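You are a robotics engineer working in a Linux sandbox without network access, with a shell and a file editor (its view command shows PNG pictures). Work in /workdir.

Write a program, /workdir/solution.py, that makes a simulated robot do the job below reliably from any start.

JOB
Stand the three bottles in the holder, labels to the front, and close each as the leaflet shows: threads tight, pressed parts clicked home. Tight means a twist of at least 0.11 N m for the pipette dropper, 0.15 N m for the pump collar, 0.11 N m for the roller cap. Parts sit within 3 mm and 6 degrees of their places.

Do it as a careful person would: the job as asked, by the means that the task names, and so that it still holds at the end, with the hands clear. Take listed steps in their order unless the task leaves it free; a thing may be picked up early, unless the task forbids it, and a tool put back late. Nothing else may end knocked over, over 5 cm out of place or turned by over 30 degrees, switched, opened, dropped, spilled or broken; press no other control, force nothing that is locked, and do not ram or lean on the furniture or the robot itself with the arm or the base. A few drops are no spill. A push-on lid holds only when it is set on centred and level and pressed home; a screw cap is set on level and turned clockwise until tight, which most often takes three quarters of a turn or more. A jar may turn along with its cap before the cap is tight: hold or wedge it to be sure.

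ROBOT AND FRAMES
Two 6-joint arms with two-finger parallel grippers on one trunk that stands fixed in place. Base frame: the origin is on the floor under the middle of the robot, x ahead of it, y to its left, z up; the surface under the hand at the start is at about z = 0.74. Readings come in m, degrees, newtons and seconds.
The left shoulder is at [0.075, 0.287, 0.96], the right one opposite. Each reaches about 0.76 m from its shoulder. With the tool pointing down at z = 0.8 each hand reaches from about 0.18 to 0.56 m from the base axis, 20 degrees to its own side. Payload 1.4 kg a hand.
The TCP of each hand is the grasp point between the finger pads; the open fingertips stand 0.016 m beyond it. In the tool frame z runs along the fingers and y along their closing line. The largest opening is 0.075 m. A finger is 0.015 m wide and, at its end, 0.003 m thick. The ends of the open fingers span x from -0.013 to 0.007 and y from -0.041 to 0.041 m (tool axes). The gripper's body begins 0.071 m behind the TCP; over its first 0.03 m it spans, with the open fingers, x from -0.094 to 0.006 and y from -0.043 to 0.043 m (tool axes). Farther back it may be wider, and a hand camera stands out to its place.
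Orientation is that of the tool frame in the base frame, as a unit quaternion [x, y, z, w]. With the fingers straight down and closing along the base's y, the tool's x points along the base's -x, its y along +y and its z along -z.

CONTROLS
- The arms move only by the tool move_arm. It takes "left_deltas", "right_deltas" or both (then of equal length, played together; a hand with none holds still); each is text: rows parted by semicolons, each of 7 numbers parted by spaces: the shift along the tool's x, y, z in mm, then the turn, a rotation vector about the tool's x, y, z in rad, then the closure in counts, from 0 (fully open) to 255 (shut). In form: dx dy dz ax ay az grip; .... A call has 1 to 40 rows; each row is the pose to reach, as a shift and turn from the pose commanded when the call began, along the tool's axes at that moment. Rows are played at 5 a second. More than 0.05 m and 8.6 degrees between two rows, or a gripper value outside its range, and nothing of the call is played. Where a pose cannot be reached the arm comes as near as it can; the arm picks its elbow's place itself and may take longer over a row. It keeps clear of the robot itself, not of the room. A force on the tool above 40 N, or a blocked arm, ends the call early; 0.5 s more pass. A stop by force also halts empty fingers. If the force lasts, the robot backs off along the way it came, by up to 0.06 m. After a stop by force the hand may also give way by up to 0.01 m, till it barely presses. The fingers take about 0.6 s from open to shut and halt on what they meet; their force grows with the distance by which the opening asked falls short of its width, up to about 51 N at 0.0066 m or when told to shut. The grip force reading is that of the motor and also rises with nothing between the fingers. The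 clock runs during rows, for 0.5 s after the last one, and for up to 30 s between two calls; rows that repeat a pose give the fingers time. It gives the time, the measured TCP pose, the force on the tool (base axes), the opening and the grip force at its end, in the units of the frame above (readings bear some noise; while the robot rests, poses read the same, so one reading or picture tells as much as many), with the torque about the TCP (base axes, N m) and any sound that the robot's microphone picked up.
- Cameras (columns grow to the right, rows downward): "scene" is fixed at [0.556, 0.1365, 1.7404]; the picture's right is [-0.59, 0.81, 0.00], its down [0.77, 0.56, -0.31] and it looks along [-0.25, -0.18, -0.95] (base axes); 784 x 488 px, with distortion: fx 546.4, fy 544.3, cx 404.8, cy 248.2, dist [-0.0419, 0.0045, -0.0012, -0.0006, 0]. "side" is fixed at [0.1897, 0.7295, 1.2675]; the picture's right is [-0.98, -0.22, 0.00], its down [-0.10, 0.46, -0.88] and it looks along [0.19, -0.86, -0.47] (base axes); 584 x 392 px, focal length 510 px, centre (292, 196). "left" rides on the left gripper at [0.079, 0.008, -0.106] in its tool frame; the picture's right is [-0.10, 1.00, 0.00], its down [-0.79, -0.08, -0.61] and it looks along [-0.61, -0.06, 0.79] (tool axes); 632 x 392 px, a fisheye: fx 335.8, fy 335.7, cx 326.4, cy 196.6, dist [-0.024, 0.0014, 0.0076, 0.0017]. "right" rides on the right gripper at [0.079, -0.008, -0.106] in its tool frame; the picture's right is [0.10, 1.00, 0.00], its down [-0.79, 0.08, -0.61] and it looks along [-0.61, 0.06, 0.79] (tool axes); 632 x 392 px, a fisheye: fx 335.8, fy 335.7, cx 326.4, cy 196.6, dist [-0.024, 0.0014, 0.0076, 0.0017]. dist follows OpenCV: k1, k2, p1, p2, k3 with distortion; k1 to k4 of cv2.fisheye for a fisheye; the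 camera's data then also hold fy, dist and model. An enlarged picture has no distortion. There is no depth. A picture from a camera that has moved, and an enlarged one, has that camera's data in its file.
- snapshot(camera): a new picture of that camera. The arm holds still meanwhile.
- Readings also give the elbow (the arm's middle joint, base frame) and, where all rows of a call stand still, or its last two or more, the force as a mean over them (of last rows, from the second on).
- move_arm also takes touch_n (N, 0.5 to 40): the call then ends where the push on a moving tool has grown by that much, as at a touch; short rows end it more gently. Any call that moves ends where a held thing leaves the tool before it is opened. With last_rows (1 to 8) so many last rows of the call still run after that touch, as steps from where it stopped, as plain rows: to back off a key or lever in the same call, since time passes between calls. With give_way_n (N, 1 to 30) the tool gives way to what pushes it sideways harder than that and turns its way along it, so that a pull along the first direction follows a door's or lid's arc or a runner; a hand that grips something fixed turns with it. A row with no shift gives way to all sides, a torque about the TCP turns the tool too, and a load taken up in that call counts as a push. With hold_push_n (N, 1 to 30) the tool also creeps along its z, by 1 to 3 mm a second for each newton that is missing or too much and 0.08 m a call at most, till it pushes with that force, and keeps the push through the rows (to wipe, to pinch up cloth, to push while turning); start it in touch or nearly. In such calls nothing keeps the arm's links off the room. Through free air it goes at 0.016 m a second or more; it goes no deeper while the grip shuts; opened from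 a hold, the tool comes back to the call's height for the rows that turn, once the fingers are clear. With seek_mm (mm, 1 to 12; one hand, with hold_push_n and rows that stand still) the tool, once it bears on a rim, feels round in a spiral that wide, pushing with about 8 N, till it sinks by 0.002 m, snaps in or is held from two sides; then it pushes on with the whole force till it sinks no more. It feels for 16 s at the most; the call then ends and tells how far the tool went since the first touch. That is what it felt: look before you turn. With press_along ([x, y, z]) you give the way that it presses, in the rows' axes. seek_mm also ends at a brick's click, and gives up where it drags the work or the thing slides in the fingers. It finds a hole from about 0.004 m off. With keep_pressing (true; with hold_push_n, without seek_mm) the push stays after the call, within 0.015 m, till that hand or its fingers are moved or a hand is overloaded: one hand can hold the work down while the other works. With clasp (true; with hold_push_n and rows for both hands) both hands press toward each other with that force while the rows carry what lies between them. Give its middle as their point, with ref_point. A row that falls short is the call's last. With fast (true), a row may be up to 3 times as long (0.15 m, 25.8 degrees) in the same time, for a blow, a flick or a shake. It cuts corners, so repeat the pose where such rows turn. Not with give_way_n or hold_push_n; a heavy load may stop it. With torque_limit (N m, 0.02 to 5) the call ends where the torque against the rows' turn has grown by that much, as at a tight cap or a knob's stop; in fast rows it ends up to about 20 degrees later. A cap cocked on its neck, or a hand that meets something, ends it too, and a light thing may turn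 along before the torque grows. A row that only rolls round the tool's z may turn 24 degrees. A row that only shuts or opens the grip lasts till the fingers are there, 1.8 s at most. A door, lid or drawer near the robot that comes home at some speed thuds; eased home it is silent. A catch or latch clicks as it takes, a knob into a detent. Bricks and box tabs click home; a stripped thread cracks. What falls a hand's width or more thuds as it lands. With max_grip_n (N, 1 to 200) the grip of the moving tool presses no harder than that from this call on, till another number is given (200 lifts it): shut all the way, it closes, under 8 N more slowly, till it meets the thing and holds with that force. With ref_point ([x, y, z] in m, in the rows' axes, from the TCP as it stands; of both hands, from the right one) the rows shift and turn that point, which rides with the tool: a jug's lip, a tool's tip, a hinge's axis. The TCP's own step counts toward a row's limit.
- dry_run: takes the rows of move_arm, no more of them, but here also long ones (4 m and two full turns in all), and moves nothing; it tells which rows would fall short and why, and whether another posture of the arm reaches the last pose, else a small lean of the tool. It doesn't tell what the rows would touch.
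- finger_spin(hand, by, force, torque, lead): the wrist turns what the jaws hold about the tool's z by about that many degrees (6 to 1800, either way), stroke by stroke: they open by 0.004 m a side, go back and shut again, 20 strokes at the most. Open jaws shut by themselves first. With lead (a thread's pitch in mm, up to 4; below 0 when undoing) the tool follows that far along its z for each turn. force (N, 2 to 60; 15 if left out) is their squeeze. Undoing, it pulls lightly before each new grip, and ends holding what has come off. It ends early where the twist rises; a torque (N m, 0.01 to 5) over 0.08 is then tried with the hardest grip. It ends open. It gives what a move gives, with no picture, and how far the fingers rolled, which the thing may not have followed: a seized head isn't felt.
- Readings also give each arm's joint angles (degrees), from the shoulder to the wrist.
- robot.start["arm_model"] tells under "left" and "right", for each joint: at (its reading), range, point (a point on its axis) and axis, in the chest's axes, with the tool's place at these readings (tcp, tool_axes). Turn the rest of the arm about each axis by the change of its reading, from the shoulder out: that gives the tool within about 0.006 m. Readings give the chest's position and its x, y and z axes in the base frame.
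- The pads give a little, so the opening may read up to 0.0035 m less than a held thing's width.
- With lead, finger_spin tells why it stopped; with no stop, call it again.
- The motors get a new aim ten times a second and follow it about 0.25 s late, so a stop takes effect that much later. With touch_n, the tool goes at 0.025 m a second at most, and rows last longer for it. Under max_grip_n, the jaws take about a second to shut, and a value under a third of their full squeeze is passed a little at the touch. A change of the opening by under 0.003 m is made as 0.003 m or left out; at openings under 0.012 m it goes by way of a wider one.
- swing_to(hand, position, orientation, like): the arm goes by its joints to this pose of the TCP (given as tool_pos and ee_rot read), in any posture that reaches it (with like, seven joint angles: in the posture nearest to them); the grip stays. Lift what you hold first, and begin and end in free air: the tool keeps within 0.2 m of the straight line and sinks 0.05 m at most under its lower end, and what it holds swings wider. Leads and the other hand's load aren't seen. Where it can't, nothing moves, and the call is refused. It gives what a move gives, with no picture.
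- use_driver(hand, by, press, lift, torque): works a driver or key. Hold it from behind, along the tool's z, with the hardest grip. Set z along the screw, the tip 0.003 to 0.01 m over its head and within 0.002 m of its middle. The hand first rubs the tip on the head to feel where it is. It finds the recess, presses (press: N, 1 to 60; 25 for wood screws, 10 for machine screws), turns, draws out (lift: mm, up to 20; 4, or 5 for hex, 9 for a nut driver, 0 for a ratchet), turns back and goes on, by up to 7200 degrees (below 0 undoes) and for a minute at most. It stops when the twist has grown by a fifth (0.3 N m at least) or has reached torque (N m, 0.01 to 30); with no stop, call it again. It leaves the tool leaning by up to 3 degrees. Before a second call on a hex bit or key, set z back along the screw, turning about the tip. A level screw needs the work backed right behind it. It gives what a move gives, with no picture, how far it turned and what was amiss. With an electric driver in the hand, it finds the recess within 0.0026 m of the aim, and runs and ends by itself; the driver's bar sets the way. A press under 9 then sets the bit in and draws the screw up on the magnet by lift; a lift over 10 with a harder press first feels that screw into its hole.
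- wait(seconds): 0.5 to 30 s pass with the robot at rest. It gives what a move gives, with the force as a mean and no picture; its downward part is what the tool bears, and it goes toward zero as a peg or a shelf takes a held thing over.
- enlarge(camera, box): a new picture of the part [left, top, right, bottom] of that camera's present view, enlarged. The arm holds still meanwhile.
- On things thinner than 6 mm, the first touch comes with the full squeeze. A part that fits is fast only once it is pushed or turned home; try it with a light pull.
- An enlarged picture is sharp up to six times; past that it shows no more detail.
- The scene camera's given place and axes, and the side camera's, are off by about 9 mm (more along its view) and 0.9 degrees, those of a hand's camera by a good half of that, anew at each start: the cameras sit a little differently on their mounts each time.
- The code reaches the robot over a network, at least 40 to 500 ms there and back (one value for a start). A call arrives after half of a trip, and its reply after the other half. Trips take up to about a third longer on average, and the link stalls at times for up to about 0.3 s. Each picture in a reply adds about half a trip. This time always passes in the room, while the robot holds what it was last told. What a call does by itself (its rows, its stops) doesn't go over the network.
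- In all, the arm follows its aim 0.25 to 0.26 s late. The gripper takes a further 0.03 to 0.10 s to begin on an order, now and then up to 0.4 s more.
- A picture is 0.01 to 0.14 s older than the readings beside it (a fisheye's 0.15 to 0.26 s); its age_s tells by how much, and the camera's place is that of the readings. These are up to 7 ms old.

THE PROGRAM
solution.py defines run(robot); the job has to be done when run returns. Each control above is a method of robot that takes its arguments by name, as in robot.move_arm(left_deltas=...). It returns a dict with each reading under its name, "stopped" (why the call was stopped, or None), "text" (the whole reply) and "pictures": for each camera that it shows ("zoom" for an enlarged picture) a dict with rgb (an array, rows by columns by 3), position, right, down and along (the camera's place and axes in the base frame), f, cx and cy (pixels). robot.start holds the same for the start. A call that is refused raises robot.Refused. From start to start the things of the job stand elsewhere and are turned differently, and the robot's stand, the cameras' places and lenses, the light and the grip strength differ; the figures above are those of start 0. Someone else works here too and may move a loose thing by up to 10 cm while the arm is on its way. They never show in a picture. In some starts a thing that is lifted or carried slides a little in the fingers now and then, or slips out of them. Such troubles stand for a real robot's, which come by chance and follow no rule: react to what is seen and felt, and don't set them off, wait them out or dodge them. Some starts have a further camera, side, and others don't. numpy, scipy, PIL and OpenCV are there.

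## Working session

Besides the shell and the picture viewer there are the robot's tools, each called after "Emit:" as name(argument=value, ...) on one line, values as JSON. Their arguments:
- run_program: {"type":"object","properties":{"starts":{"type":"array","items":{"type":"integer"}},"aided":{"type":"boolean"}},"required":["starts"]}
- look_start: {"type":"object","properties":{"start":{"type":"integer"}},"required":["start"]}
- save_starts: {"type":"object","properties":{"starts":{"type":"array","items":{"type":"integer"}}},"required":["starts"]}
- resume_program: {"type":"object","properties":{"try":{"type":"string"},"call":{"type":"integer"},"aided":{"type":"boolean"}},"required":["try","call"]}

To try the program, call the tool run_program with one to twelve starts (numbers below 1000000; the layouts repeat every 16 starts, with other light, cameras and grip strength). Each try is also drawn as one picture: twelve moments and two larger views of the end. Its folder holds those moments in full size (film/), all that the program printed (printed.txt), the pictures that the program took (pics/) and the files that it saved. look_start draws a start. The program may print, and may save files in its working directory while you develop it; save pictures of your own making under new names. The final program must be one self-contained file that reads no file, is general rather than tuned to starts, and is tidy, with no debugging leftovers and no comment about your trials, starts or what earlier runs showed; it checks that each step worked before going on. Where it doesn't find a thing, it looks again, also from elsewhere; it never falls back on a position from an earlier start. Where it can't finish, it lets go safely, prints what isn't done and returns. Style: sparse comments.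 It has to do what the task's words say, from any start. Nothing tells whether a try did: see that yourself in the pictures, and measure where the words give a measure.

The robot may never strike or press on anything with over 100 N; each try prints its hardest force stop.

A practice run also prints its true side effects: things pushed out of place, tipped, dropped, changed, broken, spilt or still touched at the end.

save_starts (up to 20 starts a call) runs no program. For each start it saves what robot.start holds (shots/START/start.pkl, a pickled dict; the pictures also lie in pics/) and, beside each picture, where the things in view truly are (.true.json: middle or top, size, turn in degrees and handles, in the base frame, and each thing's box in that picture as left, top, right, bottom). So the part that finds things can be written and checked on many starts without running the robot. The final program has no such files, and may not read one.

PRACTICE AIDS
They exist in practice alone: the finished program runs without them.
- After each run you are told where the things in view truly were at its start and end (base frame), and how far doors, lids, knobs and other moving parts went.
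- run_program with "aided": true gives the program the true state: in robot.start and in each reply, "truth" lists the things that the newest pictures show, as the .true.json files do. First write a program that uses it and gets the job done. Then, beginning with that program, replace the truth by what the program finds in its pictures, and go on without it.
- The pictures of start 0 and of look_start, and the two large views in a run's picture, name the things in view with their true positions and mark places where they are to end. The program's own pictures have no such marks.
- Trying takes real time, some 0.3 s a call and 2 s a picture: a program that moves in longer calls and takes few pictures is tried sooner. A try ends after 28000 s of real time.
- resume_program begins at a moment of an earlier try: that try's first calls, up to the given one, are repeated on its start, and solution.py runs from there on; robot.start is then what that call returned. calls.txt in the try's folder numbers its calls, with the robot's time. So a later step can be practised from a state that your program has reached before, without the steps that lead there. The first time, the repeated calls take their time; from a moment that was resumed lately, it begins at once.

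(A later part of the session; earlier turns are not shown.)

```bash
cd /workdir && cat src/a_base.py src/b_shapes.py src/e_things.py
```

```text
"""Stands three show bottles in their holder and closes them as the leaflet shows."""
from contextlib import suppress

import cv2
import numpy as np
from scipy import ndimage
from scipy.linalg import block_diag
from scipy.spatial import cKDTree
from scipy.spatial.transform import Rotation
import pickle, time, os  #D

# Lengths are in millimetres and angles in radians; poses are 4x4 matrices.
DEG = np.pi / 180
UP = np.array([0.0, 0.0, 1.0])
TABLE = 740.0
FINGERS_DOWN = np.diag([-1.0, 1.0, -1.0])

DBG = dict(text=[], pics=[], reads=[], calls=0, npic=0, draw=[])  #D
def dbg(*a):  #D
    np.set_printoptions(precision=2, suppress=True, linewidth=200)  #D
    with open('log.txt', 'a') as f: print('[%d]' % DBG['calls'], *[('%.3f' % x if isinstance(x, (float, np.floating)) else x) for x in a], file=f)  #D
def dump(kind, x):  #D
    with open('log.pkl', 'ab') as f: pickle.dump((kind, DBG['calls'], x), f)  #D


class Failed(Exception):
    """A step didn't work."""


class Lost(Failed):
    """A thing wasn't found anywhere."""


# ---------------------------------------------------------------- geometry

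def rot(v):
    return cv2.Rodrigues(np.asarray(v, float).reshape(3, 1))[0]


def rotvec(R):
    return Rotation.from_matrix(R[:3, :3]).as_rotvec()


def rot_z(a):
    return rot([0, 0, a])


def pose(p=(0, 0, 0), R=None):
    T = np.eye(4)
    T[:3, 3] = p
    if R is not None:
        T[:3, :3] = R
    return T


def inv(T):
    return pose(-T[:3, :3].T @ T[:3, 3], T[:3, :3].T)


def apply(T, P):
    return np.asarray(P, float) @ T[:3, :3].T + T[:3, 3]


def shifted(T, d):
    return pose(T[:3, 3] + d, T[:3, :3])


def raised(T, h):
    return shifted(T, h * UP)


def turned(T, v, about):
    R = rot(v)
    return pose(about - R @ about, R) @ T


def between(A, B, s):
    v = rotvec(B[:3, :3] @ A[:3, :3].T)
    return pose(A[:3, 3] + s * (B[:3, 3] - A[:3, 3]), rot(s * v) @ A[:3, :3])


def twist(T):
    return np.r_[T[:3, 3], rotvec(T)]


def from_twist(x):
    return pose(x[:3], rot(x[3:]))


def adjoint(T):
    A = np.zeros((6, 6))
    A[:3, :3] = A[3:, 3:] = T[:3, :3]
    A[:3, 3:] = np.cross(T[:3, 3], T[:3, :3].T).T
    return A


def norm(v):
    return float(np.linalg.norm(v))


def unit(v):
    v = np.asarray(v, float)
    return v / np.maximum(np.linalg.norm(v, axis=-1, keepdims=True), 1e-12)


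def wrap(a):
    return (a + np.pi) % (2 * np.pi) - np.pi


def bearing(v):
    return float(np.arctan2(v[1], v[0]))


def tool_pose(p, heading, lean=0.0):
    """Fingers down, the camera looking along heading; lean swings the fingertips that way."""
    return pose(p, rot_z(heading) @ rot([0, -lean, 0]) @ FINGERS_DOWN)


# ---------------------------------------------------------------- kinematics

class Chain:
    """One arm: base yaw, three pitch joints, wrist yaw and roll, with the same signs for both arms."""

    def __init__(self, model, chest):
        live = [i for i, a in enumerate(model["axis"]) if any(a)]
        self.live = live
        self.zero = np.array([0, 0, 90, 90, 90, 0]) * DEG
        at = np.array(model["at"])[live] * DEG
        self.points = (np.array(model["point"])[live] + chest) * 1000
        self.axes = unit(np.array(model["axis"])[live])
        self.rest = pose((np.array(model["tcp"]) + chest) * 1000, np.array(model["tool_axes"]).T)
        rest, self.points, axes = self.frames(self.zero - at)
        self.rest = pose(rest[:3, 3], FINGERS_DOWN)
        self.sign = np.sign(axes.sum(1))
        self.axes = np.abs(np.round(axes))
        ends = (np.array(model["range"])[live] * DEG - self.zero[:, None]) * self.sign[:, None]
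        self.low, self.high = ends.min(1), ends.max(1)
        self.base = self.points[0]

    def joints(self, reading):
        return (np.array(reading)[self.live] * DEG - self.zero) * self.sign

    def frames(self, q):
        T, points, axes = np.eye(4), [], []
        for p, a, angle in zip(self.points, self.axes, q):
            points.append(apply(T, p))
            axes.append(T[:3, :3] @ a)
            R = rot(a * angle)
            T = T @ pose(p - R @ p, R)
        return T @ self.rest, np.array(points), np.array(axes)

    def fk(self, q):
        return self.frames(q)[0]

    def jacobian(self, q):
        T, points, axes = self.frames(q)
        return np.vstack([np.cross(axes, T[:3, 3] - points).T, axes.T])

    def ik(self, T):
        P = self.points
        wrist0 = np.array([P[5, 0], P[5, 1], P[4, 2]])
        wrist = apply(T @ inv(self.rest), wrist0) - P[0]
        yaw = bearing(wrist)
        R = rot_z(-yaw) @ T[:3, :3] @ FINGERS_DOWN
        pitch, side = np.arctan2(R[0, 2], R[2, 2]), -np.arcsin(np.clip(R[1, 2], -1, 1))
        roll = np.arctan2(R[1, 0], R[1, 1])
        d = rot_z(-yaw) @ wrist + P[0] - rot([0, pitch, 0]) @ (wrist0 - P[3]) - P[1]
        upper, fore = P[2] - P[1], P[3] - P[2]
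        a, b = norm(upper), norm(fore)
        c = (d[0] ** 2 + d[2] ** 2 - a * a - b * b) / (2 * a * b)
        if abs(c) > 1:
            return None
        bend = np.arccos(c)
        shoulder = np.arctan2(d[0], d[2]) - np.arctan2(b * np.sin(bend), a + b * c)
        elbow = bend - np.arctan2(fore[0], fore[2])
        return np.array([yaw, shoulder, elbow, pitch - shoulder - elbow, side, roll])

    def room(self, q):
        """How far the joints are from their ends and the elbow from being stretched."""
        return float(min((q - self.low).min(), (self.high - q).min(), q[2] + 62 * DEG))
# ---------------------------------------------------------------- solids
# A solid gives the points and tangents of the edges that an eye may see, and tells what lies in it.

def line_points(a, b, step, trim=0.0):
    a, b = np.asarray(a, float), np.asarray(b, float)
    length = norm(b - a)
    n = max(1, int(round(length / step)))
    s = trim + (np.arange(n) + 0.5) / n * (length - 2 * trim)
    t = (b - a) / length
    return a + s[:, None] * t, np.tile(t, (n, 1))


def stacked(pieces):
    pieces = list(pieces) or [(np.zeros((0, 3)), np.zeros((0, 3)))]
    return np.vstack([p for p, _ in pieces]), np.vstack([t for _, t in pieces])


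def bounds(solid):
    """The middle and the radius of a ball round the solid."""
    if not hasattr(solid, "ball"):
        hull = solid.hull()
        middle = (hull.min(0) + hull.max(0)) / 2
        solid.ball = middle, float(np.linalg.norm(hull - middle, axis=1).max())
    return solid.ball


class Lathe:
    """A solid of revolution. Its outline is (r, z) pairs, anticlockwise; a third entry marks a smooth corner."""

    def __init__(self, *outline):
        self.rz = np.array([p[:2] for p in outline], float)
        self.smooth = [len(p) > 2 for p in outline]
        d = np.roll(self.rz, -1, 0) - self.rz
        self.normals = unit(np.c_[d[:, 1], -d[:, 0]])
        self.foot = self.rz[:, 1].min() - 1
        cells = np.round((self.rz - [0, self.foot]) * 10).astype(np.int32)
        grid = np.zeros(cells.max(0)[::-1] + 10, np.uint8)
        cv2.fillPoly(grid, [cells], 1)
        self.grid = cv2.erode(grid, np.ones((5, 5), np.uint8)) > 0

    def inside(self, P):
        i = np.clip((P[..., 2] - self.foot) * 10 + 0.5, 0, self.grid.shape[0] - 1).astype(int)
        j = np.clip(np.hypot(P[..., 0], P[..., 1]) * 10 + 0.5, 0, self.grid.shape[1] - 1).astype(int)
        return self.grid[i, j]

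    def edges(self, eye, step):
        out, away, toward = [], norm(eye[:2]) + 1e-9, bearing(eye)
        for i, (r, z) in enumerate(self.rz):
            if r > 0:
                n = max(10, int(2 * np.pi * r / step))
                a = toward + (np.arange(n) + 0.5) * 2 * np.pi / n
                if self.smooth[i]:
                    facing = [nr * (away * np.cos(a - toward) - r) + nz * (eye[2] - z)
                              for nr, nz in (self.normals[i - 1], self.normals[i])]
                    a = a[facing[0] * facing[1] < 0]
                out.append((np.c_[r * np.cos(a), r * np.sin(a), z + 0 * a], np.c_[-np.sin(a), np.cos(a), 0 * a]))
            nr, nz = self.normals[i]
            r2, z2 = self.rz[(i + 1) % len(self.rz)]
            c = (nr * r - nz * (eye[2] - z)) / (nr * away) if nr > 0.1 else 2
            if abs(c) < 1 and np.hypot(r2 - r, z2 - z) > 0.5 * step:
                for a in toward + np.arccos(c) * np.array([-1, 1]):
                    out.append(line_points([r * np.cos(a), r * np.sin(a), z],
                                           [r2 * np.cos(a), r2 * np.sin(a), z2], step))
        return stacked(out)

    def hull(self):
        a = np.arange(12) * np.pi / 6
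        return np.vstack([np.c_[r * np.cos(a), r * np.sin(a), z + 0 * a] for r, z in self.rz])

    def skin(self):
        rings = []
        for a, b in zip(self.rz, np.roll(self.rz, -1, 0)):
            for r, z in np.linspace(a, b, int(norm(b - a) / 5) + 1, endpoint=False):
                t = np.linspace(0, 2 * np.pi, int(1.5 * r) + 1, endpoint=False)
                rings.append(np.c_[r * np.cos(t), r * np.sin(t), z + 0 * t])
        return np.vstack(rings)


class Box:
    """A box; with rounded edges only its outline is seen."""

    def __init__(self, low, high, radius=0.0):
        self.middle = (np.array(low, float) + high) / 2
        self.half = np.array(high, float) - self.middle - radius
        self.radius = radius

    def depth(self, P):
        d = np.abs(P - self.middle) - self.half
        if not self.radius:
            return -d.max(-1)
        return self.radius - np.linalg.norm(np.maximum(d, 0), axis=-1)

    def inside(self, P):
        return self.depth(P) > 0.1

    def edges(self, eye, step):
        out, axes = [], np.eye(3)
        for k in np.flatnonzero(self.half > 0.5):
            i, j = (k + 1) % 3, (k + 2) % 3
            for si, sj in ((1, 1), (1, -1), (-1, 1), (-1, -1)):
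                if (si < 0 and not self.half[i]) or (sj < 0 and not self.half[j]):
                    continue
                p = self.middle + si * self.half[i] * axes[i] + sj * self.half[j] * axes[j]
                if self.radius:
                    v = eye - p
                    turn = np.arccos(min(1.0, self.radius / np.hypot(v[i], v[j])))
                    a = wrap(np.arctan2(sj * v[j], si * v[i]) + np.array([-turn, turn]))
                    a = a[(a >= 0) & (a <= np.pi / 2)]
                    if not len(a):
                        continue
                    p = p + self.radius * (si * np.cos(a[0]) * axes[i] + sj * np.sin(a[0]) * axes[j])
                out.append(line_points(p - self.half[k] * axes[k], p + self.half[k] * axes[k], step, 0.4))
        return stacked(out)

    def hull(self):
        signs = np.array([[x, y, z] for x in (-1, 1) for y in (-1, 1) for z in (-1, 1)])
        return self.middle + signs * (self.half + self.radius)

    def skin(self):
        half = self.half + self.radius
        P = np.stack(np.meshgrid(*(np.linspace(-1, 1, int(h / 4) + 2) for h in half)), -1).reshape(-1, 3)
        return self.middle + P[np.abs(P).max(1) == 1] * half


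class Union:
    """Solids, each at a pose of its own if one is given, less some box-shaped hollows."""

    def __init__(self, *members, hollows=()):
        self.members = [m if isinstance(m, tuple) else (m, np.eye(4)) for m in members]
        self.hollows = hollows

    def inside(self, P):
        hit = np.zeros(P.shape[:-1], bool)
        for solid, T in self.members:
            hit |= solid.inside(apply(inv(T), P))
        for hollow in self.hollows:
            hit &= hollow.depth(P) < -0.1
        return hit

    def edges(self, eye, step):
        out = [hollow.edges(eye, step) for hollow in self.hollows]
        for solid, T in self.members:
            P, t = solid.edges(apply(inv(T), eye), step)
            out.append((apply(T, P), t @ T[:3, :3].T))
        return stacked(out)

    def hull(self):
        return np.vstack([apply(T, solid.hull()) for solid, T in self.members])

    def skin(self):
        return np.vstack([apply(T, solid.skin()) for solid, T in self.members])


class Fingers:
    """Both fingers in the tool's frame, at an opening."""

    # Corners of one finger, with y counted from its tip's inner face.
    OUTER = np.array([[6.12, 3.11, 14.28], [6.12, 7.82, -12.04], [6.12, 24.03, -51.0]])
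    BACK = np.array([[-13.46, -0.1, 6.12], [-47.12, 1.96, -30.6]])
    TIP = np.array([[6.12, 0.0, 15.81], [6.12, 2.55, 15.81]])

    def __init__(self, width, margin=0.0):
        self.margin = margin
        self.width = 1.02 * width

    def inside(self, P):
        x, y, z = P[..., 0], np.abs(P[..., 1]) - self.width / 2, P[..., 2]
        outer = np.interp(z, self.OUTER[::-1, 2], self.OUTER[::-1, 1])
        inner = np.interp(z, self.BACK[::-1, 2], self.BACK[::-1, 1])
        back = np.interp(z, [-55, -30, 16], [-94, -48, -6])
        m = self.margin - 0.3
        finger = (y > inner - min(m, 0.1)) & (y < outer + m) & (x > back - 1.4 * m) & (z < self.TIP[0, 2] + m)
        body = (z < -60 + m) & (x > -94 - m) & (np.abs(P[..., 1]) < np.maximum(43, self.width / 2 + 22) + m)
        return (finger | body) & (x < self.OUTER[0, 0] + m)

    def edges(self, eye, step):
        lines = [self.OUTER[:2], self.OUTER[1:], self.BACK, self.TIP]
        gap = np.array([0, self.width / 2, 0])
        return stacked(line_points((a + gap) * [1, s, 1], (b + gap) * [1, s, 1], step * share, trim)
                       for (a, b), share, trim in zip(lines, (1, 1.5, 2, 0.15), (2, 3, 2, 0.7)) for s in (-1, 1))

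    def hull(self):
        return Box([-46, -self.width / 2 - 24, -50], [6, self.width / 2 + 24, 16]).hull()
# ---------------------------------------------------------------- the things

TRAY_FLOOR, TRAY_HALF = TABLE + 4, np.array([85.7, 111.0])
POCKET_FLOOR, HOLDER_TOP, POCKET_PITCH = 14.0, 36.0, 65.0
RACK_TOP = 64.0
FIXTURES = {"holder": TABLE, "rack": TRAY_FLOOR, "white tray": TRAY_FLOOR, "grey tray": TRAY_FLOOR}
SHOULDER, NECK_TOP = 62.4, 74.2
THREAD = 3.1 / (2 * np.pi)
TIP = 15.8


def bottle_shape(neck, bore):
    return Union(Box([-17, -17, 0], [17, 17, SHOULDER], 3.2),
                 Lathe((bore, SHOULDER - 1), (neck, SHOULDER - 1), (neck, NECK_TOP), (bore, NECK_TOP)),
                 Box([-13.22, -17.15, 30.4], [13.22, -17.15, 58.2]))


def tray_shape():
    x, y = TRAY_HALF
    return Union(*[Box([6 - x, s * y, 6], [x - 6, s * y, 6]) for s in (-1, 1)],
                 *[Box([s * x, 6 - y, 6], [s * x, y - 6, 6]) for s in (-1, 1)])


def dome(r, z):
    return [(r * np.cos(a), z + r * np.sin(a), SMOOTH) for a in (0.4, 0.62, 0.85, 1.1, 1.35)] + [(0, z + r)]


SMOOTH = "smooth"
SHAPES = {
    "holder": Union(Box([-99.45, -36.45, 9.95], [99.45, 32.45, HOLDER_TOP]),
                    hollows=[Box([x - 17.95, -17.95, POCKET_FLOOR - 1.1], [x + 17.95, 17.95, HOLDER_TOP])
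                             for x in (-POCKET_PITCH, 0, POCKET_PITCH)]),
    "rack": Union(Box([-62, -17.9, 0], [62, 17.9, RACK_TOP])),
    "white tray": tray_shape(),
    "grey tray": tray_shape(),
    "brown bottle": bottle_shape(9.0, 6.0),
    "green bottle": bottle_shape(10.0, 6.8),
    "blue bottle": bottle_shape(8.0, 6.0),
    "wiper": Lathe((3.66, 0), (4.95, 0), (5.66, 1.0), (5.66, 8.3), (8.5, 8.3), (8.5, 13.25), (5.67, 13.25), (3.66, 11.25)),
    "dropper": Lathe((0, 0), (1.17, 0), (3.04, 10.15, SMOOTH), (3.04, 67.8), (10.7, 67.8), (10.7, 53.2), (12.8, 53.2),
                     (12.8, 70.45, SMOOTH), (12.0, 71.25), (7.0, 71.25), (7.8, 88.3, SMOOTH), (6.58, 96.3, SMOOTH),
                     (3.0, 99.3, SMOOTH), (0, 99.6)),
    "pump": Lathe((0, -58), (1.5, -58), (1.5, -20), (4.8, -20), (4.8, 0), (10, 0), (10, 2.6), (6.63, 2.6), (6.63, 12.05),
                  (5.62, 13.05), (2.25, 13.05), (2.25, 20.6), (1.75, 21.1), (0, 21.1)),
    "collar": Lathe((11, 0), (13.1, 0), (13.1, 14.3), (7.17, 14.3), (7.17, 12), (11, 12)),
    "button": Lathe((0, 0), (7.05, 0), (7.05, 12.9), (6.07, 13.9), (0, 13.9)),
    "cover": Lathe((0, 0), (16.6, 0), (16.6, 46.8), (0, 46.8)),
    "ball": Lathe((0, 0), (5.0, 0), (5.72, 1.0), (5.72, 8.28), (7.5, 8.28), (7.5, 16.57), (6.0, 18.07), (4.62, 18.07),
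                  *dome(4.72, 17.4)),
    "cap": Lathe((0, 0), (12, 0), (12, 29.55), (10.5, 31.05), (0, 31.05)),
}


def stands(T):
    return T[2, 2] > 0.7


class Hold:
    """Where on its axis a part is held, from above or from the side; its width there, the squeeze,
    the play in the fingers' height, and how much worse it is than the best hold."""

    def __init__(self, height, width, squeeze, play=1.5, side=False, cost=0.0):
        self.height, self.width, self.squeeze, self.play = height, width, squeeze, play
        self.side, self.cost = side, cost
        self.opening = width + 13

    def pad(self, T):
        return apply(T, [0, 0, self.height])

    def tool(self, T, spin, lean):
        heading = bearing(T[:3, 2 if self.side else 0]) + spin
        tips = self.pad(T) - self.side * min(4, 0.2 * self.width) * UP
        return tool_pose(tips, heading, lean) @ pose([-np.clip(8 * lean, -3, 3), 0, -TIP])


HOLDS = {
    "brown bottle": [Hold(66, 18, 35, 2.0), Hold(46, 34, 35, 2.5, True)],
    "green bottle": [Hold(66, 20, 35, 2.0), Hold(46, 34, 35, 2.5, True)],
    "blue bottle": [Hold(66, 16, 35, 2.0), Hold(46, 34, 35, 2.5, True)],
    "wiper": [Hold(9.4, 17, 35, 0.8), Hold(12, 17, 30, 1.2, True)],
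    "dropper": [Hold(58, 25.4, 24, 2.0), Hold(62, 25.4, 30, 2.0, True), Hold(84, 15, 25, 1.5, True, 5.0)],
    "pump": [Hold(5, 13, 25), Hold(9, 13, 25, 1.2, True)],
    "collar": [Hold(4.5, 26, 26, 1.8), Hold(8, 26, 26, 2.0, True)],
    "button": [Hold(5, 14, 35), Hold(9, 14, 30, 1.2, True)],
    "cover": [Hold(33, 33, 30, 3.0), Hold(35, 33, 25, 2.5, True)],
    "ball": [Hold(10, 15, 35, 1.0), Hold(14, 15, 30, 1.2, True)],
    "cap": [Hold(17, 24, 24, 3.5), Hold(21, 24, 26, 2.0, True)],
}


class Thing(Frame):
    def __init__(self, belief, name):
        super().__init__(belief, belief.room, np.eye(4), np.zeros((6, 6)))
        self.name, self.solid = name, SHAPES[name]
        self.skin, self.hull = self.solid.skin(), self.solid.hull()
        self.size = Size(belief, 0.002 if name == "holder" else 0.02 if "tray" in name else 0.01)
        self.middle, self.radius = bounds(self.solid)
        self.span = 2.1 * self.radius + 28
        self.known, self.last_seen, self.fastened = False, None, False
        self.faces = {0}

    def centre(self):
        return apply(self.pose(), self.middle)

    def top(self):
        return apply(self.pose(), self.hull)[:, 2].max()

    def bottom(self):
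        return apply(self.pose(), self.hull)[:, 2].min()

    def points(self):
        return apply(self.pose(), self.skin)

    def holds(self):
        return [hold for hold in HOLDS[self.name] if hold.side != stands(self.pose())]

    def loose(self):
        return self.known and self.parent is self.belief.room and self.name not in FIXTURES

    def lose(self):
        self.known, self.last_seen, self.fastened = False, np.r_[self.centre()[:2], TABLE], False
        self.put(self.belief.room, self.pose(), np.zeros((6, 6)))


class Seat:
    """Where a part goes on its base. The other heights count from the seated part: at which it rests unfastened,
    at which it first meets the base, at which it is clear of it, and that of the lip that meets.
    Play is how far off it may come down."""

    def __init__(self, base, place, rest, entry, clear, lip, play, keyed=False):
        self.base, self.local, self.keyed = base, pose(place), keyed
        self.rest, self.entry, self.clear, self.lip, self.play = rest, entry, clear, lip, play

    def pose(self, rise=0.0, turn=0.0):
        return self.base.pose() @ self.local @ pose([0, 0, rise], rot_z(turn))

    def mouth(self):
        return apply(self.pose(self.entry), [0, 0, self.lip])

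    def offset(self, part):
        """Where the part's lip is, seen from where it is to be."""
        return apply(inv(self.pose()) @ part.pose(), [0, 0, self.lip]) - [0, 0, self.lip]

    def has(self, part):
        turn, off = rotvec(inv(self.pose()) @ part.pose()), self.offset(part)
        upright = self.pose()[:3, 2] @ part.pose()[:3, 2] > np.cos(15 * DEG)
        return (part.parent is self.base and upright and norm(off[:2]) < 6 and off[2] < max(self.entry - 3, 2.5)
                and not (self.keyed and abs(turn[2]) > 20 * DEG))

    def assume_height(self, part, height, sigma):
        T, H, _ = part.belief.relative(self.base, part)
        H = T[2:3, :3] @ adjoint(pose([0, 0, -self.lip]))[:3] @ H
        part.belief.assume(H, [height - self.offset(part)[2]], [sigma])


BOTTLES = {"brown bottle": -POCKET_PITCH, "green bottle": 0.0, "blue bottle": POCKET_PITCH}
# The closures in the leaflet's order: the bottle, the seated part's height on it, then the seat's other measures.
CLOSURES = {
    "wiper": ("brown bottle", 66.0, 1.0, 8.2, 8.2, 0, 0.4),
    "dropper": ("brown bottle", 11.4, 5.5, 68, 68, 0, 1.0),
    "pump": ("green bottle", 74.0, 0.0, 58, 58, -58, 1.2),
    "collar": ("green bottle", 65.5, 5.5, 11, 30, 6, 0.45),
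    "button": ("green bottle", 89.0, 1.0, 6.2, 6.2, 0, 0.4),
    "cover": ("green bottle", 62.3, 1.0, 17.5, 41, 0, 0.6),
    "ball": ("blue bottle", 66.0, 1.0, 8.2, 8.2, 0, 0.4),
    "cap": ("blue bottle", 62.7, 5.9, 18, 25.5, 0, 0.6),
}
PRESSED = ("wiper", "button", "cover", "ball")
# The twist that the wrist has to read, in N m: what the job asks, and a margin for the joint's friction.
SCREWED = {"dropper": 0.11 + 0.07, "collar": 0.15 + 0.07, "cap": 0.11 + 0.07}


def seat_of(things, name):
    if name in BOTTLES:
        depth = HOLDER_TOP - POCKET_FLOOR
        return Seat(things["holder"], [BOTTLES[name], 0, POCKET_FLOOR], 0, depth, depth, 0, 0.45, keyed=True)
    bottle, height, *measures = CLOSURES[name]
    return Seat(things[bottle], [0, 0, height], *measures)
```

```bash
cd /workdir && cat src/c_vision.py src/d_belief.py
```

```text
# ---------------------------------------------------------------- seeing

RAY_STEPS = np.cumsum(0.4 * 1.075 ** np.arange(48))


class Fit:
    """A pose in the camera's frame, what the picture tells of it, and the share of its edges that were found,
    in all and on its weakest side."""

    def __init__(self, T, info, hits, outward):
        self.T, self.info, self.count = T, info, len(hits)
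        self.support = float(hits.sum() / max(self.count, 1))
        sides = np.arange(8) * np.pi / 4
        weights = np.maximum(outward @ [np.cos(sides), np.sin(sides)], 0) ** 6
        shares = (hits @ weights + 0.3) / (weights.sum(0) + 1)
        self.weakest = float(shares[weights.sum(0) > 2].min(initial=self.support))


class View:
    """An undistorted picture. Poses that its methods take are in the camera's frame."""

    def __init__(self, rgb, f, centre):
        self.rgb, self.f, self.centre = np.asarray(rgb, np.float32), f, centre
        self.size = np.array(self.rgb.shape[1::-1])
        self.maps = {}
        self.soft = cv2.GaussianBlur(self.rgb, (0, 0), 1.0)
        self.gx = cv2.Sobel(self.soft, cv2.CV_32F, 1, 0, scale=0.125)
        self.gy = cv2.Sobel(self.soft, cv2.CV_32F, 0, 1, scale=0.125)
        self.slope = np.sqrt((self.gx ** 2 + self.gy ** 2).sum(2))
        self.grain = max(0.35, float(np.percentile(self.slope[::4, ::4], 40)))

    def reduced(self, k):
        """The picture k times smaller, in which only strong edges count."""
        if k > 1 and -k not in self.maps:
            w, h = self.size // k
            rgb = self.rgb[:h * k, :w * k].reshape(h, k, w, k, 3).mean((1, 3))
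            small = View(rgb, self.f / k, (self.centre + 0.5) / k - 0.5)
            small.grain = max(small.grain, 0.005 * float(np.percentile(rgb, 80)))
            self.maps[-k] = small
        return self.maps.get(-k, self)

    def project(self, P):
        return P[..., :2] / np.maximum(P[..., 2:], 1.0) * self.f + self.centre

    def on_level(self, camera, uv, z):
        d = np.c_[(uv - self.centre) / self.f, np.ones(len(uv))] @ camera[:3, :3].T
        return camera[:3, 3] + d * (z - camera[2, 3]) / np.minimum(d[:, 2:], -1e-6)

    def shows(self, uv, border=4):
        return ((uv > border) & (uv < self.size - 1 - border)).all(-1)

    def sample(self, image, uv):
        uv = np.asarray(uv, np.float32)
        flat = uv.reshape(len(uv), -1, 2)
        got = cv2.remap(image, flat[..., 0], flat[..., 1], cv2.INTER_LINEAR, borderMode=cv2.BORDER_REPLICATE)
        return got.reshape(uv.shape[:-1] + image.shape[2:])

    def hidden(self, P, blockers):
        hit, rays = np.zeros(len(P), bool), unit(P)
        for solid, T in blockers:
            middle, radius = bounds(solid)
            ahead = ((P - apply(T, middle)) * rays).sum(1)
            near = (np.linalg.norm(np.cross(rays, apply(T, middle)), axis=1) < radius) & (ahead > -radius) & ~hit
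            if near.any():
                ahead = ahead[near, None]
                steps = np.where(ahead > radius, ahead + np.linspace(-radius, radius, len(RAY_STEPS)), RAY_STEPS)
                hit[near] = solid.inside(apply(inv(T), P[near, None] - rays[near, None] * steps[..., None])).any(1)
        return hit

    def visible_edges(self, solid, T, blockers=(), gap=5.0, whole=False):
        P, t = solid.edges(inv(T)[:3, 3], gap * norm(T[:3, 3]) / self.f)
        Q = apply(T, P)
        keep = (self.shows(self.project(Q)) | whole) & (Q[:, 2] > 20)
        keep &= np.linalg.norm(np.cross(unit(Q), t @ T[:3, :3].T), axis=1) > 0.25
        keep[keep] = ~self.hidden(Q[keep], [(solid, T), *blockers])
        return P[keep], t[keep]

    def outline(self, P, t, T):
        Q = apply(T, P)
        uv = self.project(Q)
        along = unit(self.project(Q + 0.05 * t @ T[:3, :3].T) - uv)
        return Q, uv, np.c_[-along[:, 1], along[:, 0]]

    def nearest_edges(self, uv, n, reach):
        """Along each normal: the offset of the likeliest edge, and how clear that edge is."""
        s = np.arange(-reach - 1, reach + 1.01, 0.5)
        at = uv[:, None] + s[:, None] * n[:, None]
        side = np.c_[n[:, 1], -n[:, 0]][:, None]
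        gx = sum(self.sample(self.gx, at + k * side) for k in (-1.5, 0, 1.5)) / 3
        gy = sum(self.sample(self.gy, at + k * side) for k in (-1.5, 0, 1.5)) / 3
        nx, ny = n[:, 0, None, None], n[:, 1, None, None]
        across = np.linalg.norm(gx * nx + gy * ny, axis=2)
        askew = np.linalg.norm(gy * nx - gx * ny, axis=2)
        a, b, c = across[:, :-4], across[:, 2:-2], across[:, 4:]
        peak = (b >= across[:, 1:-3]) & (b > across[:, 3:-1]) & (askew[:, 2:-2] < 0.5 * b)
        clear = np.where(peak, b ** 2 / (b ** 2 + (3 * self.grain) ** 2), 0)
        best = (clear * b ** 0.25 * np.exp(-0.7 * (s[2:-2] / reach) ** 2)).argmax(1)
        rows = np.arange(len(uv))
        a, b, c = a[rows, best], b[rows, best], c[rows, best]
        shift = np.clip(0.5 * (c - a) / np.maximum(2 * b - a - c, 1e-6), -0.6, 0.6)
        return s[2:-2][best] + shift, clear[rows, best]

    def refine(self, solid, T, prior, mean=None, blockers=(), reach=6.0, gap=4.0):
        """Moves the solid until its edges lie on those of the picture."""
        mean = T if mean is None else mean
        for k, r in enumerate(np.r_[np.geomspace(reach, 2.0, 6), 2.0]):
            if k % 3 == 0:
                P, t = self.visible_edges(solid, T, blockers, gap)
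            if len(P) < 8:
                return Fit(T, np.zeros((6, 6)), np.zeros(0), np.zeros((0, 2)))
            Q, uv, n = self.outline(P, t, T)
            off, clear = self.nearest_edges(uv, n, r)
            g = np.c_[n, -(n * Q[:, :2]).sum(1) / Q[:, 2]] * self.f / Q[:, 2:] @ T[:3, :3]
            J = np.c_[g, np.cross(P, g)]
            pull, x = twist(inv(T) @ mean), np.zeros(6)
            for scale in (r / 2, r / 3, r / 4):
                w = clear / (1 + ((off - J @ x) / scale) ** 2) ** 2 * min(1.0, 40 / len(P)) / (0.15 * r) ** 2
                info = J.T @ (w[:, None] * J)
                x = np.linalg.solve(info + prior, J.T @ (w * off) + prior @ pull)
            T = T @ from_twist(x)
        outward = n * np.sign(((uv - uv.mean(0)) * n).sum(1))[:, None]
        near = np.clip(0.2 * self.f / Q[:, 2], 0.8, 1.3)
        return Fit(T, info, clear * np.exp(-0.5 * ((off - J @ x) / near) ** 2), outward)

    def edge_maps(self, slack):
        """For each of twelve directions: how clear an edge lies within slack pixels."""
        if slack not in self.maps:
            xx, xy, yy = (self.gx ** 2).sum(2), (self.gx * self.gy).sum(2), (self.gy ** 2).sum(2)
            total = xx + yy + 1e-6
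            clear = total / (total + (4 * self.grain) ** 2 + 0.5 * cv2.GaussianBlur(total, (0, 0), 2.5))
            disc = cv2.getStructuringElement(cv2.MORPH_ELLIPSE, (2 * slack + 1,) * 2)
            maps = []
            for a in np.arange(12) * np.pi / 12:
                c, s = np.float32(np.cos(a)), np.float32(np.sin(a))
                share = np.square(np.square(np.square((xx * c * c + 2 * xy * c * s + yy * s * s) / total)))
                m = cv2.GaussianBlur(cv2.dilate(clear * share, disc), (0, 0), 0.5 * slack + 0.3)
                m[[0, -1]] = m[:, [0, -1]] = 0.15
                maps.append(m)
            self.maps[slack] = np.array(maps)
        return self.maps[slack]

    def match(self, solid, T, shifts, slack, blockers=(), most=120, whole=False):
        """How well the solid's edges agree with the picture for each of many shifts of it."""
        P, t = self.visible_edges(solid, T, blockers, max(4.0, 4 * bounds(solid)[1] * self.f / norm(T[:3, 3]) / most), whole)
        if len(P) < 8:
            return np.zeros(len(shifts))
        some = np.unique(np.linspace(0, len(P) - 1, most).astype(int))
        Q, _, n = self.outline(P[some], t[some], T)
        which = np.round(np.arctan2(n[:, 1], n[:, 0]) * 12 / np.pi).astype(int) % 12
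        uv = np.clip(self.project(Q + shifts[:, None]) + 0.5, 0, self.size - 1).astype(int)
        return self.edge_maps(slack)[which, uv[..., 1], uv[..., 0]].mean(1)

    def search(self, solid, T, cov, blockers=(), tries=3):
        """Fits the solid at the places that match best among those that the covariance allows."""
        middle, radius = bounds(solid)
        centre = apply(T, middle)
        ray, pixel = unit(centre), centre[2] / self.f
        side = unit(np.cross([0, 1, 0], ray))
        axes = np.array([side, np.cross(ray, side), ray])
        A = axes @ T[:3, :3] @ adjoint(pose(-middle))[:3]
        S = A @ cov @ A.T
        slope = np.linalg.solve(S[:2, :2], S[:2, 2])
        within = 3.5 * np.sqrt(np.diag(S)[:2]) + 2.0
        slack = int(np.clip(round(within.max() / pixel / 25), 1, 4))
        step = max(1.5 * slack * pixel, within.max() / 30)
        deep = step * norm(centre) / radius
        grid = np.stack(np.meshgrid(*(np.arange(-int(w / s), int(w / s) + 1) * s for w, s in (
            (within[0], step), (within[1], step), (3 * np.sqrt(S[2, 2] - slope @ S[:2, 2]), deep)))), -1)
        grid[..., 2] += grid[..., :2] @ slope
        shifts = grid.reshape(-1, 3) @ axes
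        values, ways = np.linalg.eigh(cov[3:, 3:] * ([[1, 1, 0], [1, 1, 0], [0, 0, 0]] if isinstance(solid, Lathe) else 1))
        turns = [np.zeros(3)]
        for sigma, way in zip(np.sqrt(values[1:]), ways.T[1:]):
            n = min(2, int(sigma * radius / pixel / (3 + 2 * slack)))
            turns = [v + way * k * 2 * sigma / (n + 0.5) for v in turns for k in range(-n, n + 1)]
        starts = [T @ turned(np.eye(4), v, middle) for v in turns]
        score = np.array([self.match(solid, start, shifts, slack, blockers).reshape(grid.shape[:3]) for start in starts])
        tops = np.flatnonzero((score == ndimage.maximum_filter(score, (1, 3, 3, 3))) & (score >= 0.85 * score.max()))
        tops = tops[np.argsort(-score.ravel()[tops])[:tries]]
        prior = np.linalg.inv(2 * cov)
        fits = [self.refine(solid, shifted(starts[i // len(shifts)], shifts[i % len(shifts)]), prior, T, blockers, 4.0 + slack)
                for i in tops]
        return max(fits, key=lambda fit: fit.support)


def as_view(picture):
    return View(picture["rgb"], float(picture["f"]), np.array([picture["cx"], picture["cy"]]) - 0.5)


def camera_pose(picture):
    axes = np.array([picture["right"], picture["down"], picture["along"]], float).T
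    return pose(np.array(picture["position"], float) * 1000, Rotation.from_matrix(axes).as_matrix())
# ---------------------------------------------------------------- keeping track

def doubt(xy, z, tilt, yaw):
    """The covariance of a pose in its own frame, from millimetres and degrees."""
    return np.diag(np.array([xy, xy, z, tilt * DEG, tilt * DEG, yaw * DEG]) ** 2)


def about(T, point, cov):
    """A covariance that is given in the room's axes at a point, as one of the pose T."""
    A = adjoint(inv(T) @ pose(point))
    return A @ cov @ A.T


class Belief:
    """One Kalman filter over the poses of the arms, their cameras and the things."""

    def __init__(self):
        self.frames = []
        self.cov = np.zeros((0, 0))
        self.room = Frame(self, None, np.eye(4), np.zeros((6, 6)))

    def add(self, frame, cov):
        self.frames.append(frame)
        self.cov = block_diag(self.cov, cov)
        return slice(len(self.cov) - len(cov), len(self.cov))

    def relative(self, a, b):
        """The pose of b in a, its derivative by the state, and its covariance."""
        T = b.pose()
        H = adjoint(inv(T)) @ (b.jacobian() - a.jacobian())
        return inv(a.pose()) @ T, H, H @ self.cov @ H.T

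    def update(self, H, info, pull):
        gain = self.cov @ H.T @ np.linalg.inv(np.eye(len(H)) + info @ H @ self.cov @ H.T)
        self.cov = self.cov - gain @ info @ H @ self.cov
        self.cov = (self.cov + self.cov.T) / 2
        step = gain @ pull
        for frame in self.frames:
            frame.correct(step[frame.at])

    def assume(self, H, residual, sigma):
        info = np.diag(1 / np.square(sigma))
        self.update(H, info, info @ residual)


class Frame:
    """An uncertain pose that rides on a parent."""

    def __init__(self, belief, parent, local, cov):
        self.belief, self.parent, self.local = belief, parent, local
        self.at = belief.add(self, cov)

    def pose(self):
        return self.local if self.parent is None else self.parent.pose() @ self.local

    def place(self):
        return self.pose()[:3, 3]

    def jacobian(self):
        J = np.zeros((6, len(self.belief.cov))) if self.parent is None else self.parent.jacobian()
        J[:, self.at] += adjoint(self.pose())
        return J

    def correct(self, step):
        self.local = self.local @ from_twist(step)

    def loosen(self, cov):
        self.belief.cov[self.at, self.at] += cov

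    def put(self, parent, local, cov):
        self.parent, self.local = parent, local
        self.belief.cov[self.at] = self.belief.cov[:, self.at] = 0
        self.loosen(cov)

    def attach(self, parent):
        """Changes the parent and keeps all that is known."""
        self.local, H, _ = self.belief.relative(parent, self)
        self.parent = parent
        A = np.eye(len(self.belief.cov))
        A[self.at] = H
        self.belief.cov = A @ self.belief.cov @ A.T

    def rename_axes(self, R):
        self.local, A = self.local @ pose(R=R), np.eye(len(self.belief.cov))
        A[self.at, self.at] = adjoint(pose(R=R.T))
        self.belief.cov = A @ self.belief.cov @ A.T


class Size:
    """By what share something looks bigger than its solid. One picture can't tell that from its being nearer."""

    def __init__(self, belief, sigma):
        self.share = 0.0
        self.at = belief.add(self, np.array([[sigma ** 2]]))

    def correct(self, step):
        self.share += step[0]


class Joints(Frame):
    """An arm's end. Each joint is read off by a lasting error and by one that wanders as the arm moves."""

    LASTING = np.array([1.2, 1.2, 1.2, 2.0, 2.0, 2.0]) * DEG
    WANDERING = np.array([0.13, 0.12, 0.12, 0.3, 0.45, 0.3]) * DEG

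    def __init__(self, belief, chain, q):
        self.chain, self.q, self.errors = chain, q, np.zeros(12)
        self.foot = Frame(belief, belief.room, pose(chain.base), doubt(2, 3, 0.3, 0.3))
        super().__init__(belief, self.foot, None, np.diag(np.r_[self.LASTING, self.WANDERING] ** 2))

    def origin(self):
        return self.foot.pose() @ pose(-self.chain.base)

    def offsets(self):
        return self.errors[:6] + self.errors[6:]

    def pose(self):
        return self.origin() @ self.chain.fk(self.q + self.offsets())

    def jacobian(self):
        _, points, axes = self.chain.frames(self.q + self.offsets())
        J = self.foot.jacobian()
        J[:, self.at] = np.tile(adjoint(self.origin()) @ np.c_[np.cross(points, axes), axes].T, 2)
        return J

    def correct(self, step):
        self.errors = self.errors + step

    def moved_to(self, q, jolt=0.0):
        keep = np.exp(-norm(q - self.q) / 0.7 - np.abs(q - self.q) / (8 * DEG) - jolt)
        loose, cov = slice(self.at.start + 6, self.at.stop), self.belief.cov
        cov[loose] *= keep[:, None]
        cov[:, loose] *= keep
        cov[loose, loose] += np.diag((1 - keep ** 2) * self.WANDERING ** 2)
        self.errors[6:] *= keep
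        self.q = q


class Sighting:
    """What a picture shows of a solid where its frame is thought to be, or may have slipped to."""

    def __init__(self, view, camera, frame, solid, blockers=(), slip=0.0):
        self.frame, self.slip, self.support, self.surprise = frame, slip, 0.0, 0.0
        T, H, _ = frame.belief.relative(camera, frame)
        H[:3, frame.size.at] += inv(T)[:3, 3:]
        T[:3, 3] /= 1 + frame.size.share
        cov = H @ frame.belief.cov @ H.T + doubt(0.1, 0.1, 0.1, 0.1) + slip
        middle, radius = bounds(solid)
        centre = apply(T, middle)
        if centre[2] < 30 or not view.shows(view.project(centre), -radius * view.f / centre[2] / 2):
            return
        self.fit = fit = view.search(solid, T, cov, blockers)
        ray, pixel = unit(centre) @ T[:3, :3], centre[2] / view.f
        floor = doubt(0.2 * pixel, 0.2 * pixel, *[np.hypot(0.25 * pixel / radius / DEG, 0.08)] * 2)
        floor[:3, :3] += np.outer(ray, ray) * (norm(centre) * (0.25 * pixel / radius + 0.0008)) ** 2
        A, prior = adjoint(pose(middle)), np.linalg.inv(cov)
        soften = np.linalg.inv(np.eye(6) + fit.info @ A @ floor @ A.T)
        info, pull = soften @ fit.info, soften @ (fit.info + prior / 2) @ twist(inv(T) @ fit.T)
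        step = np.linalg.solve(prior + info, pull)
        self.surprise, self.lesson = np.sqrt(step @ prior @ step), (H, info, pull)
        if fit.count >= 15 and self.surprise < 7:
            self.support = fit.support
        self.note = ('  fit', getattr(frame, 'name', 'fingers'), 'SLIP' * np.any(slip).item(), 'sup %.2f weak %.2f n %d surprise %.1f' % (fit.support, fit.weakest, fit.count, self.surprise), np.r_[step[:3], step[3:] / DEG], 'size %.1f%%' % (100 * frame.size.share))  #D
        self.drawn = [solid, fit.T, False, blockers]; DBG['draw'].append(self.drawn)  #D

    def learn(self):
        self.drawn[2] = True; dbg(*self.note)  #D
        self.frame.loosen(self.slip)
        self.frame.belief.update(*self.lesson)
```

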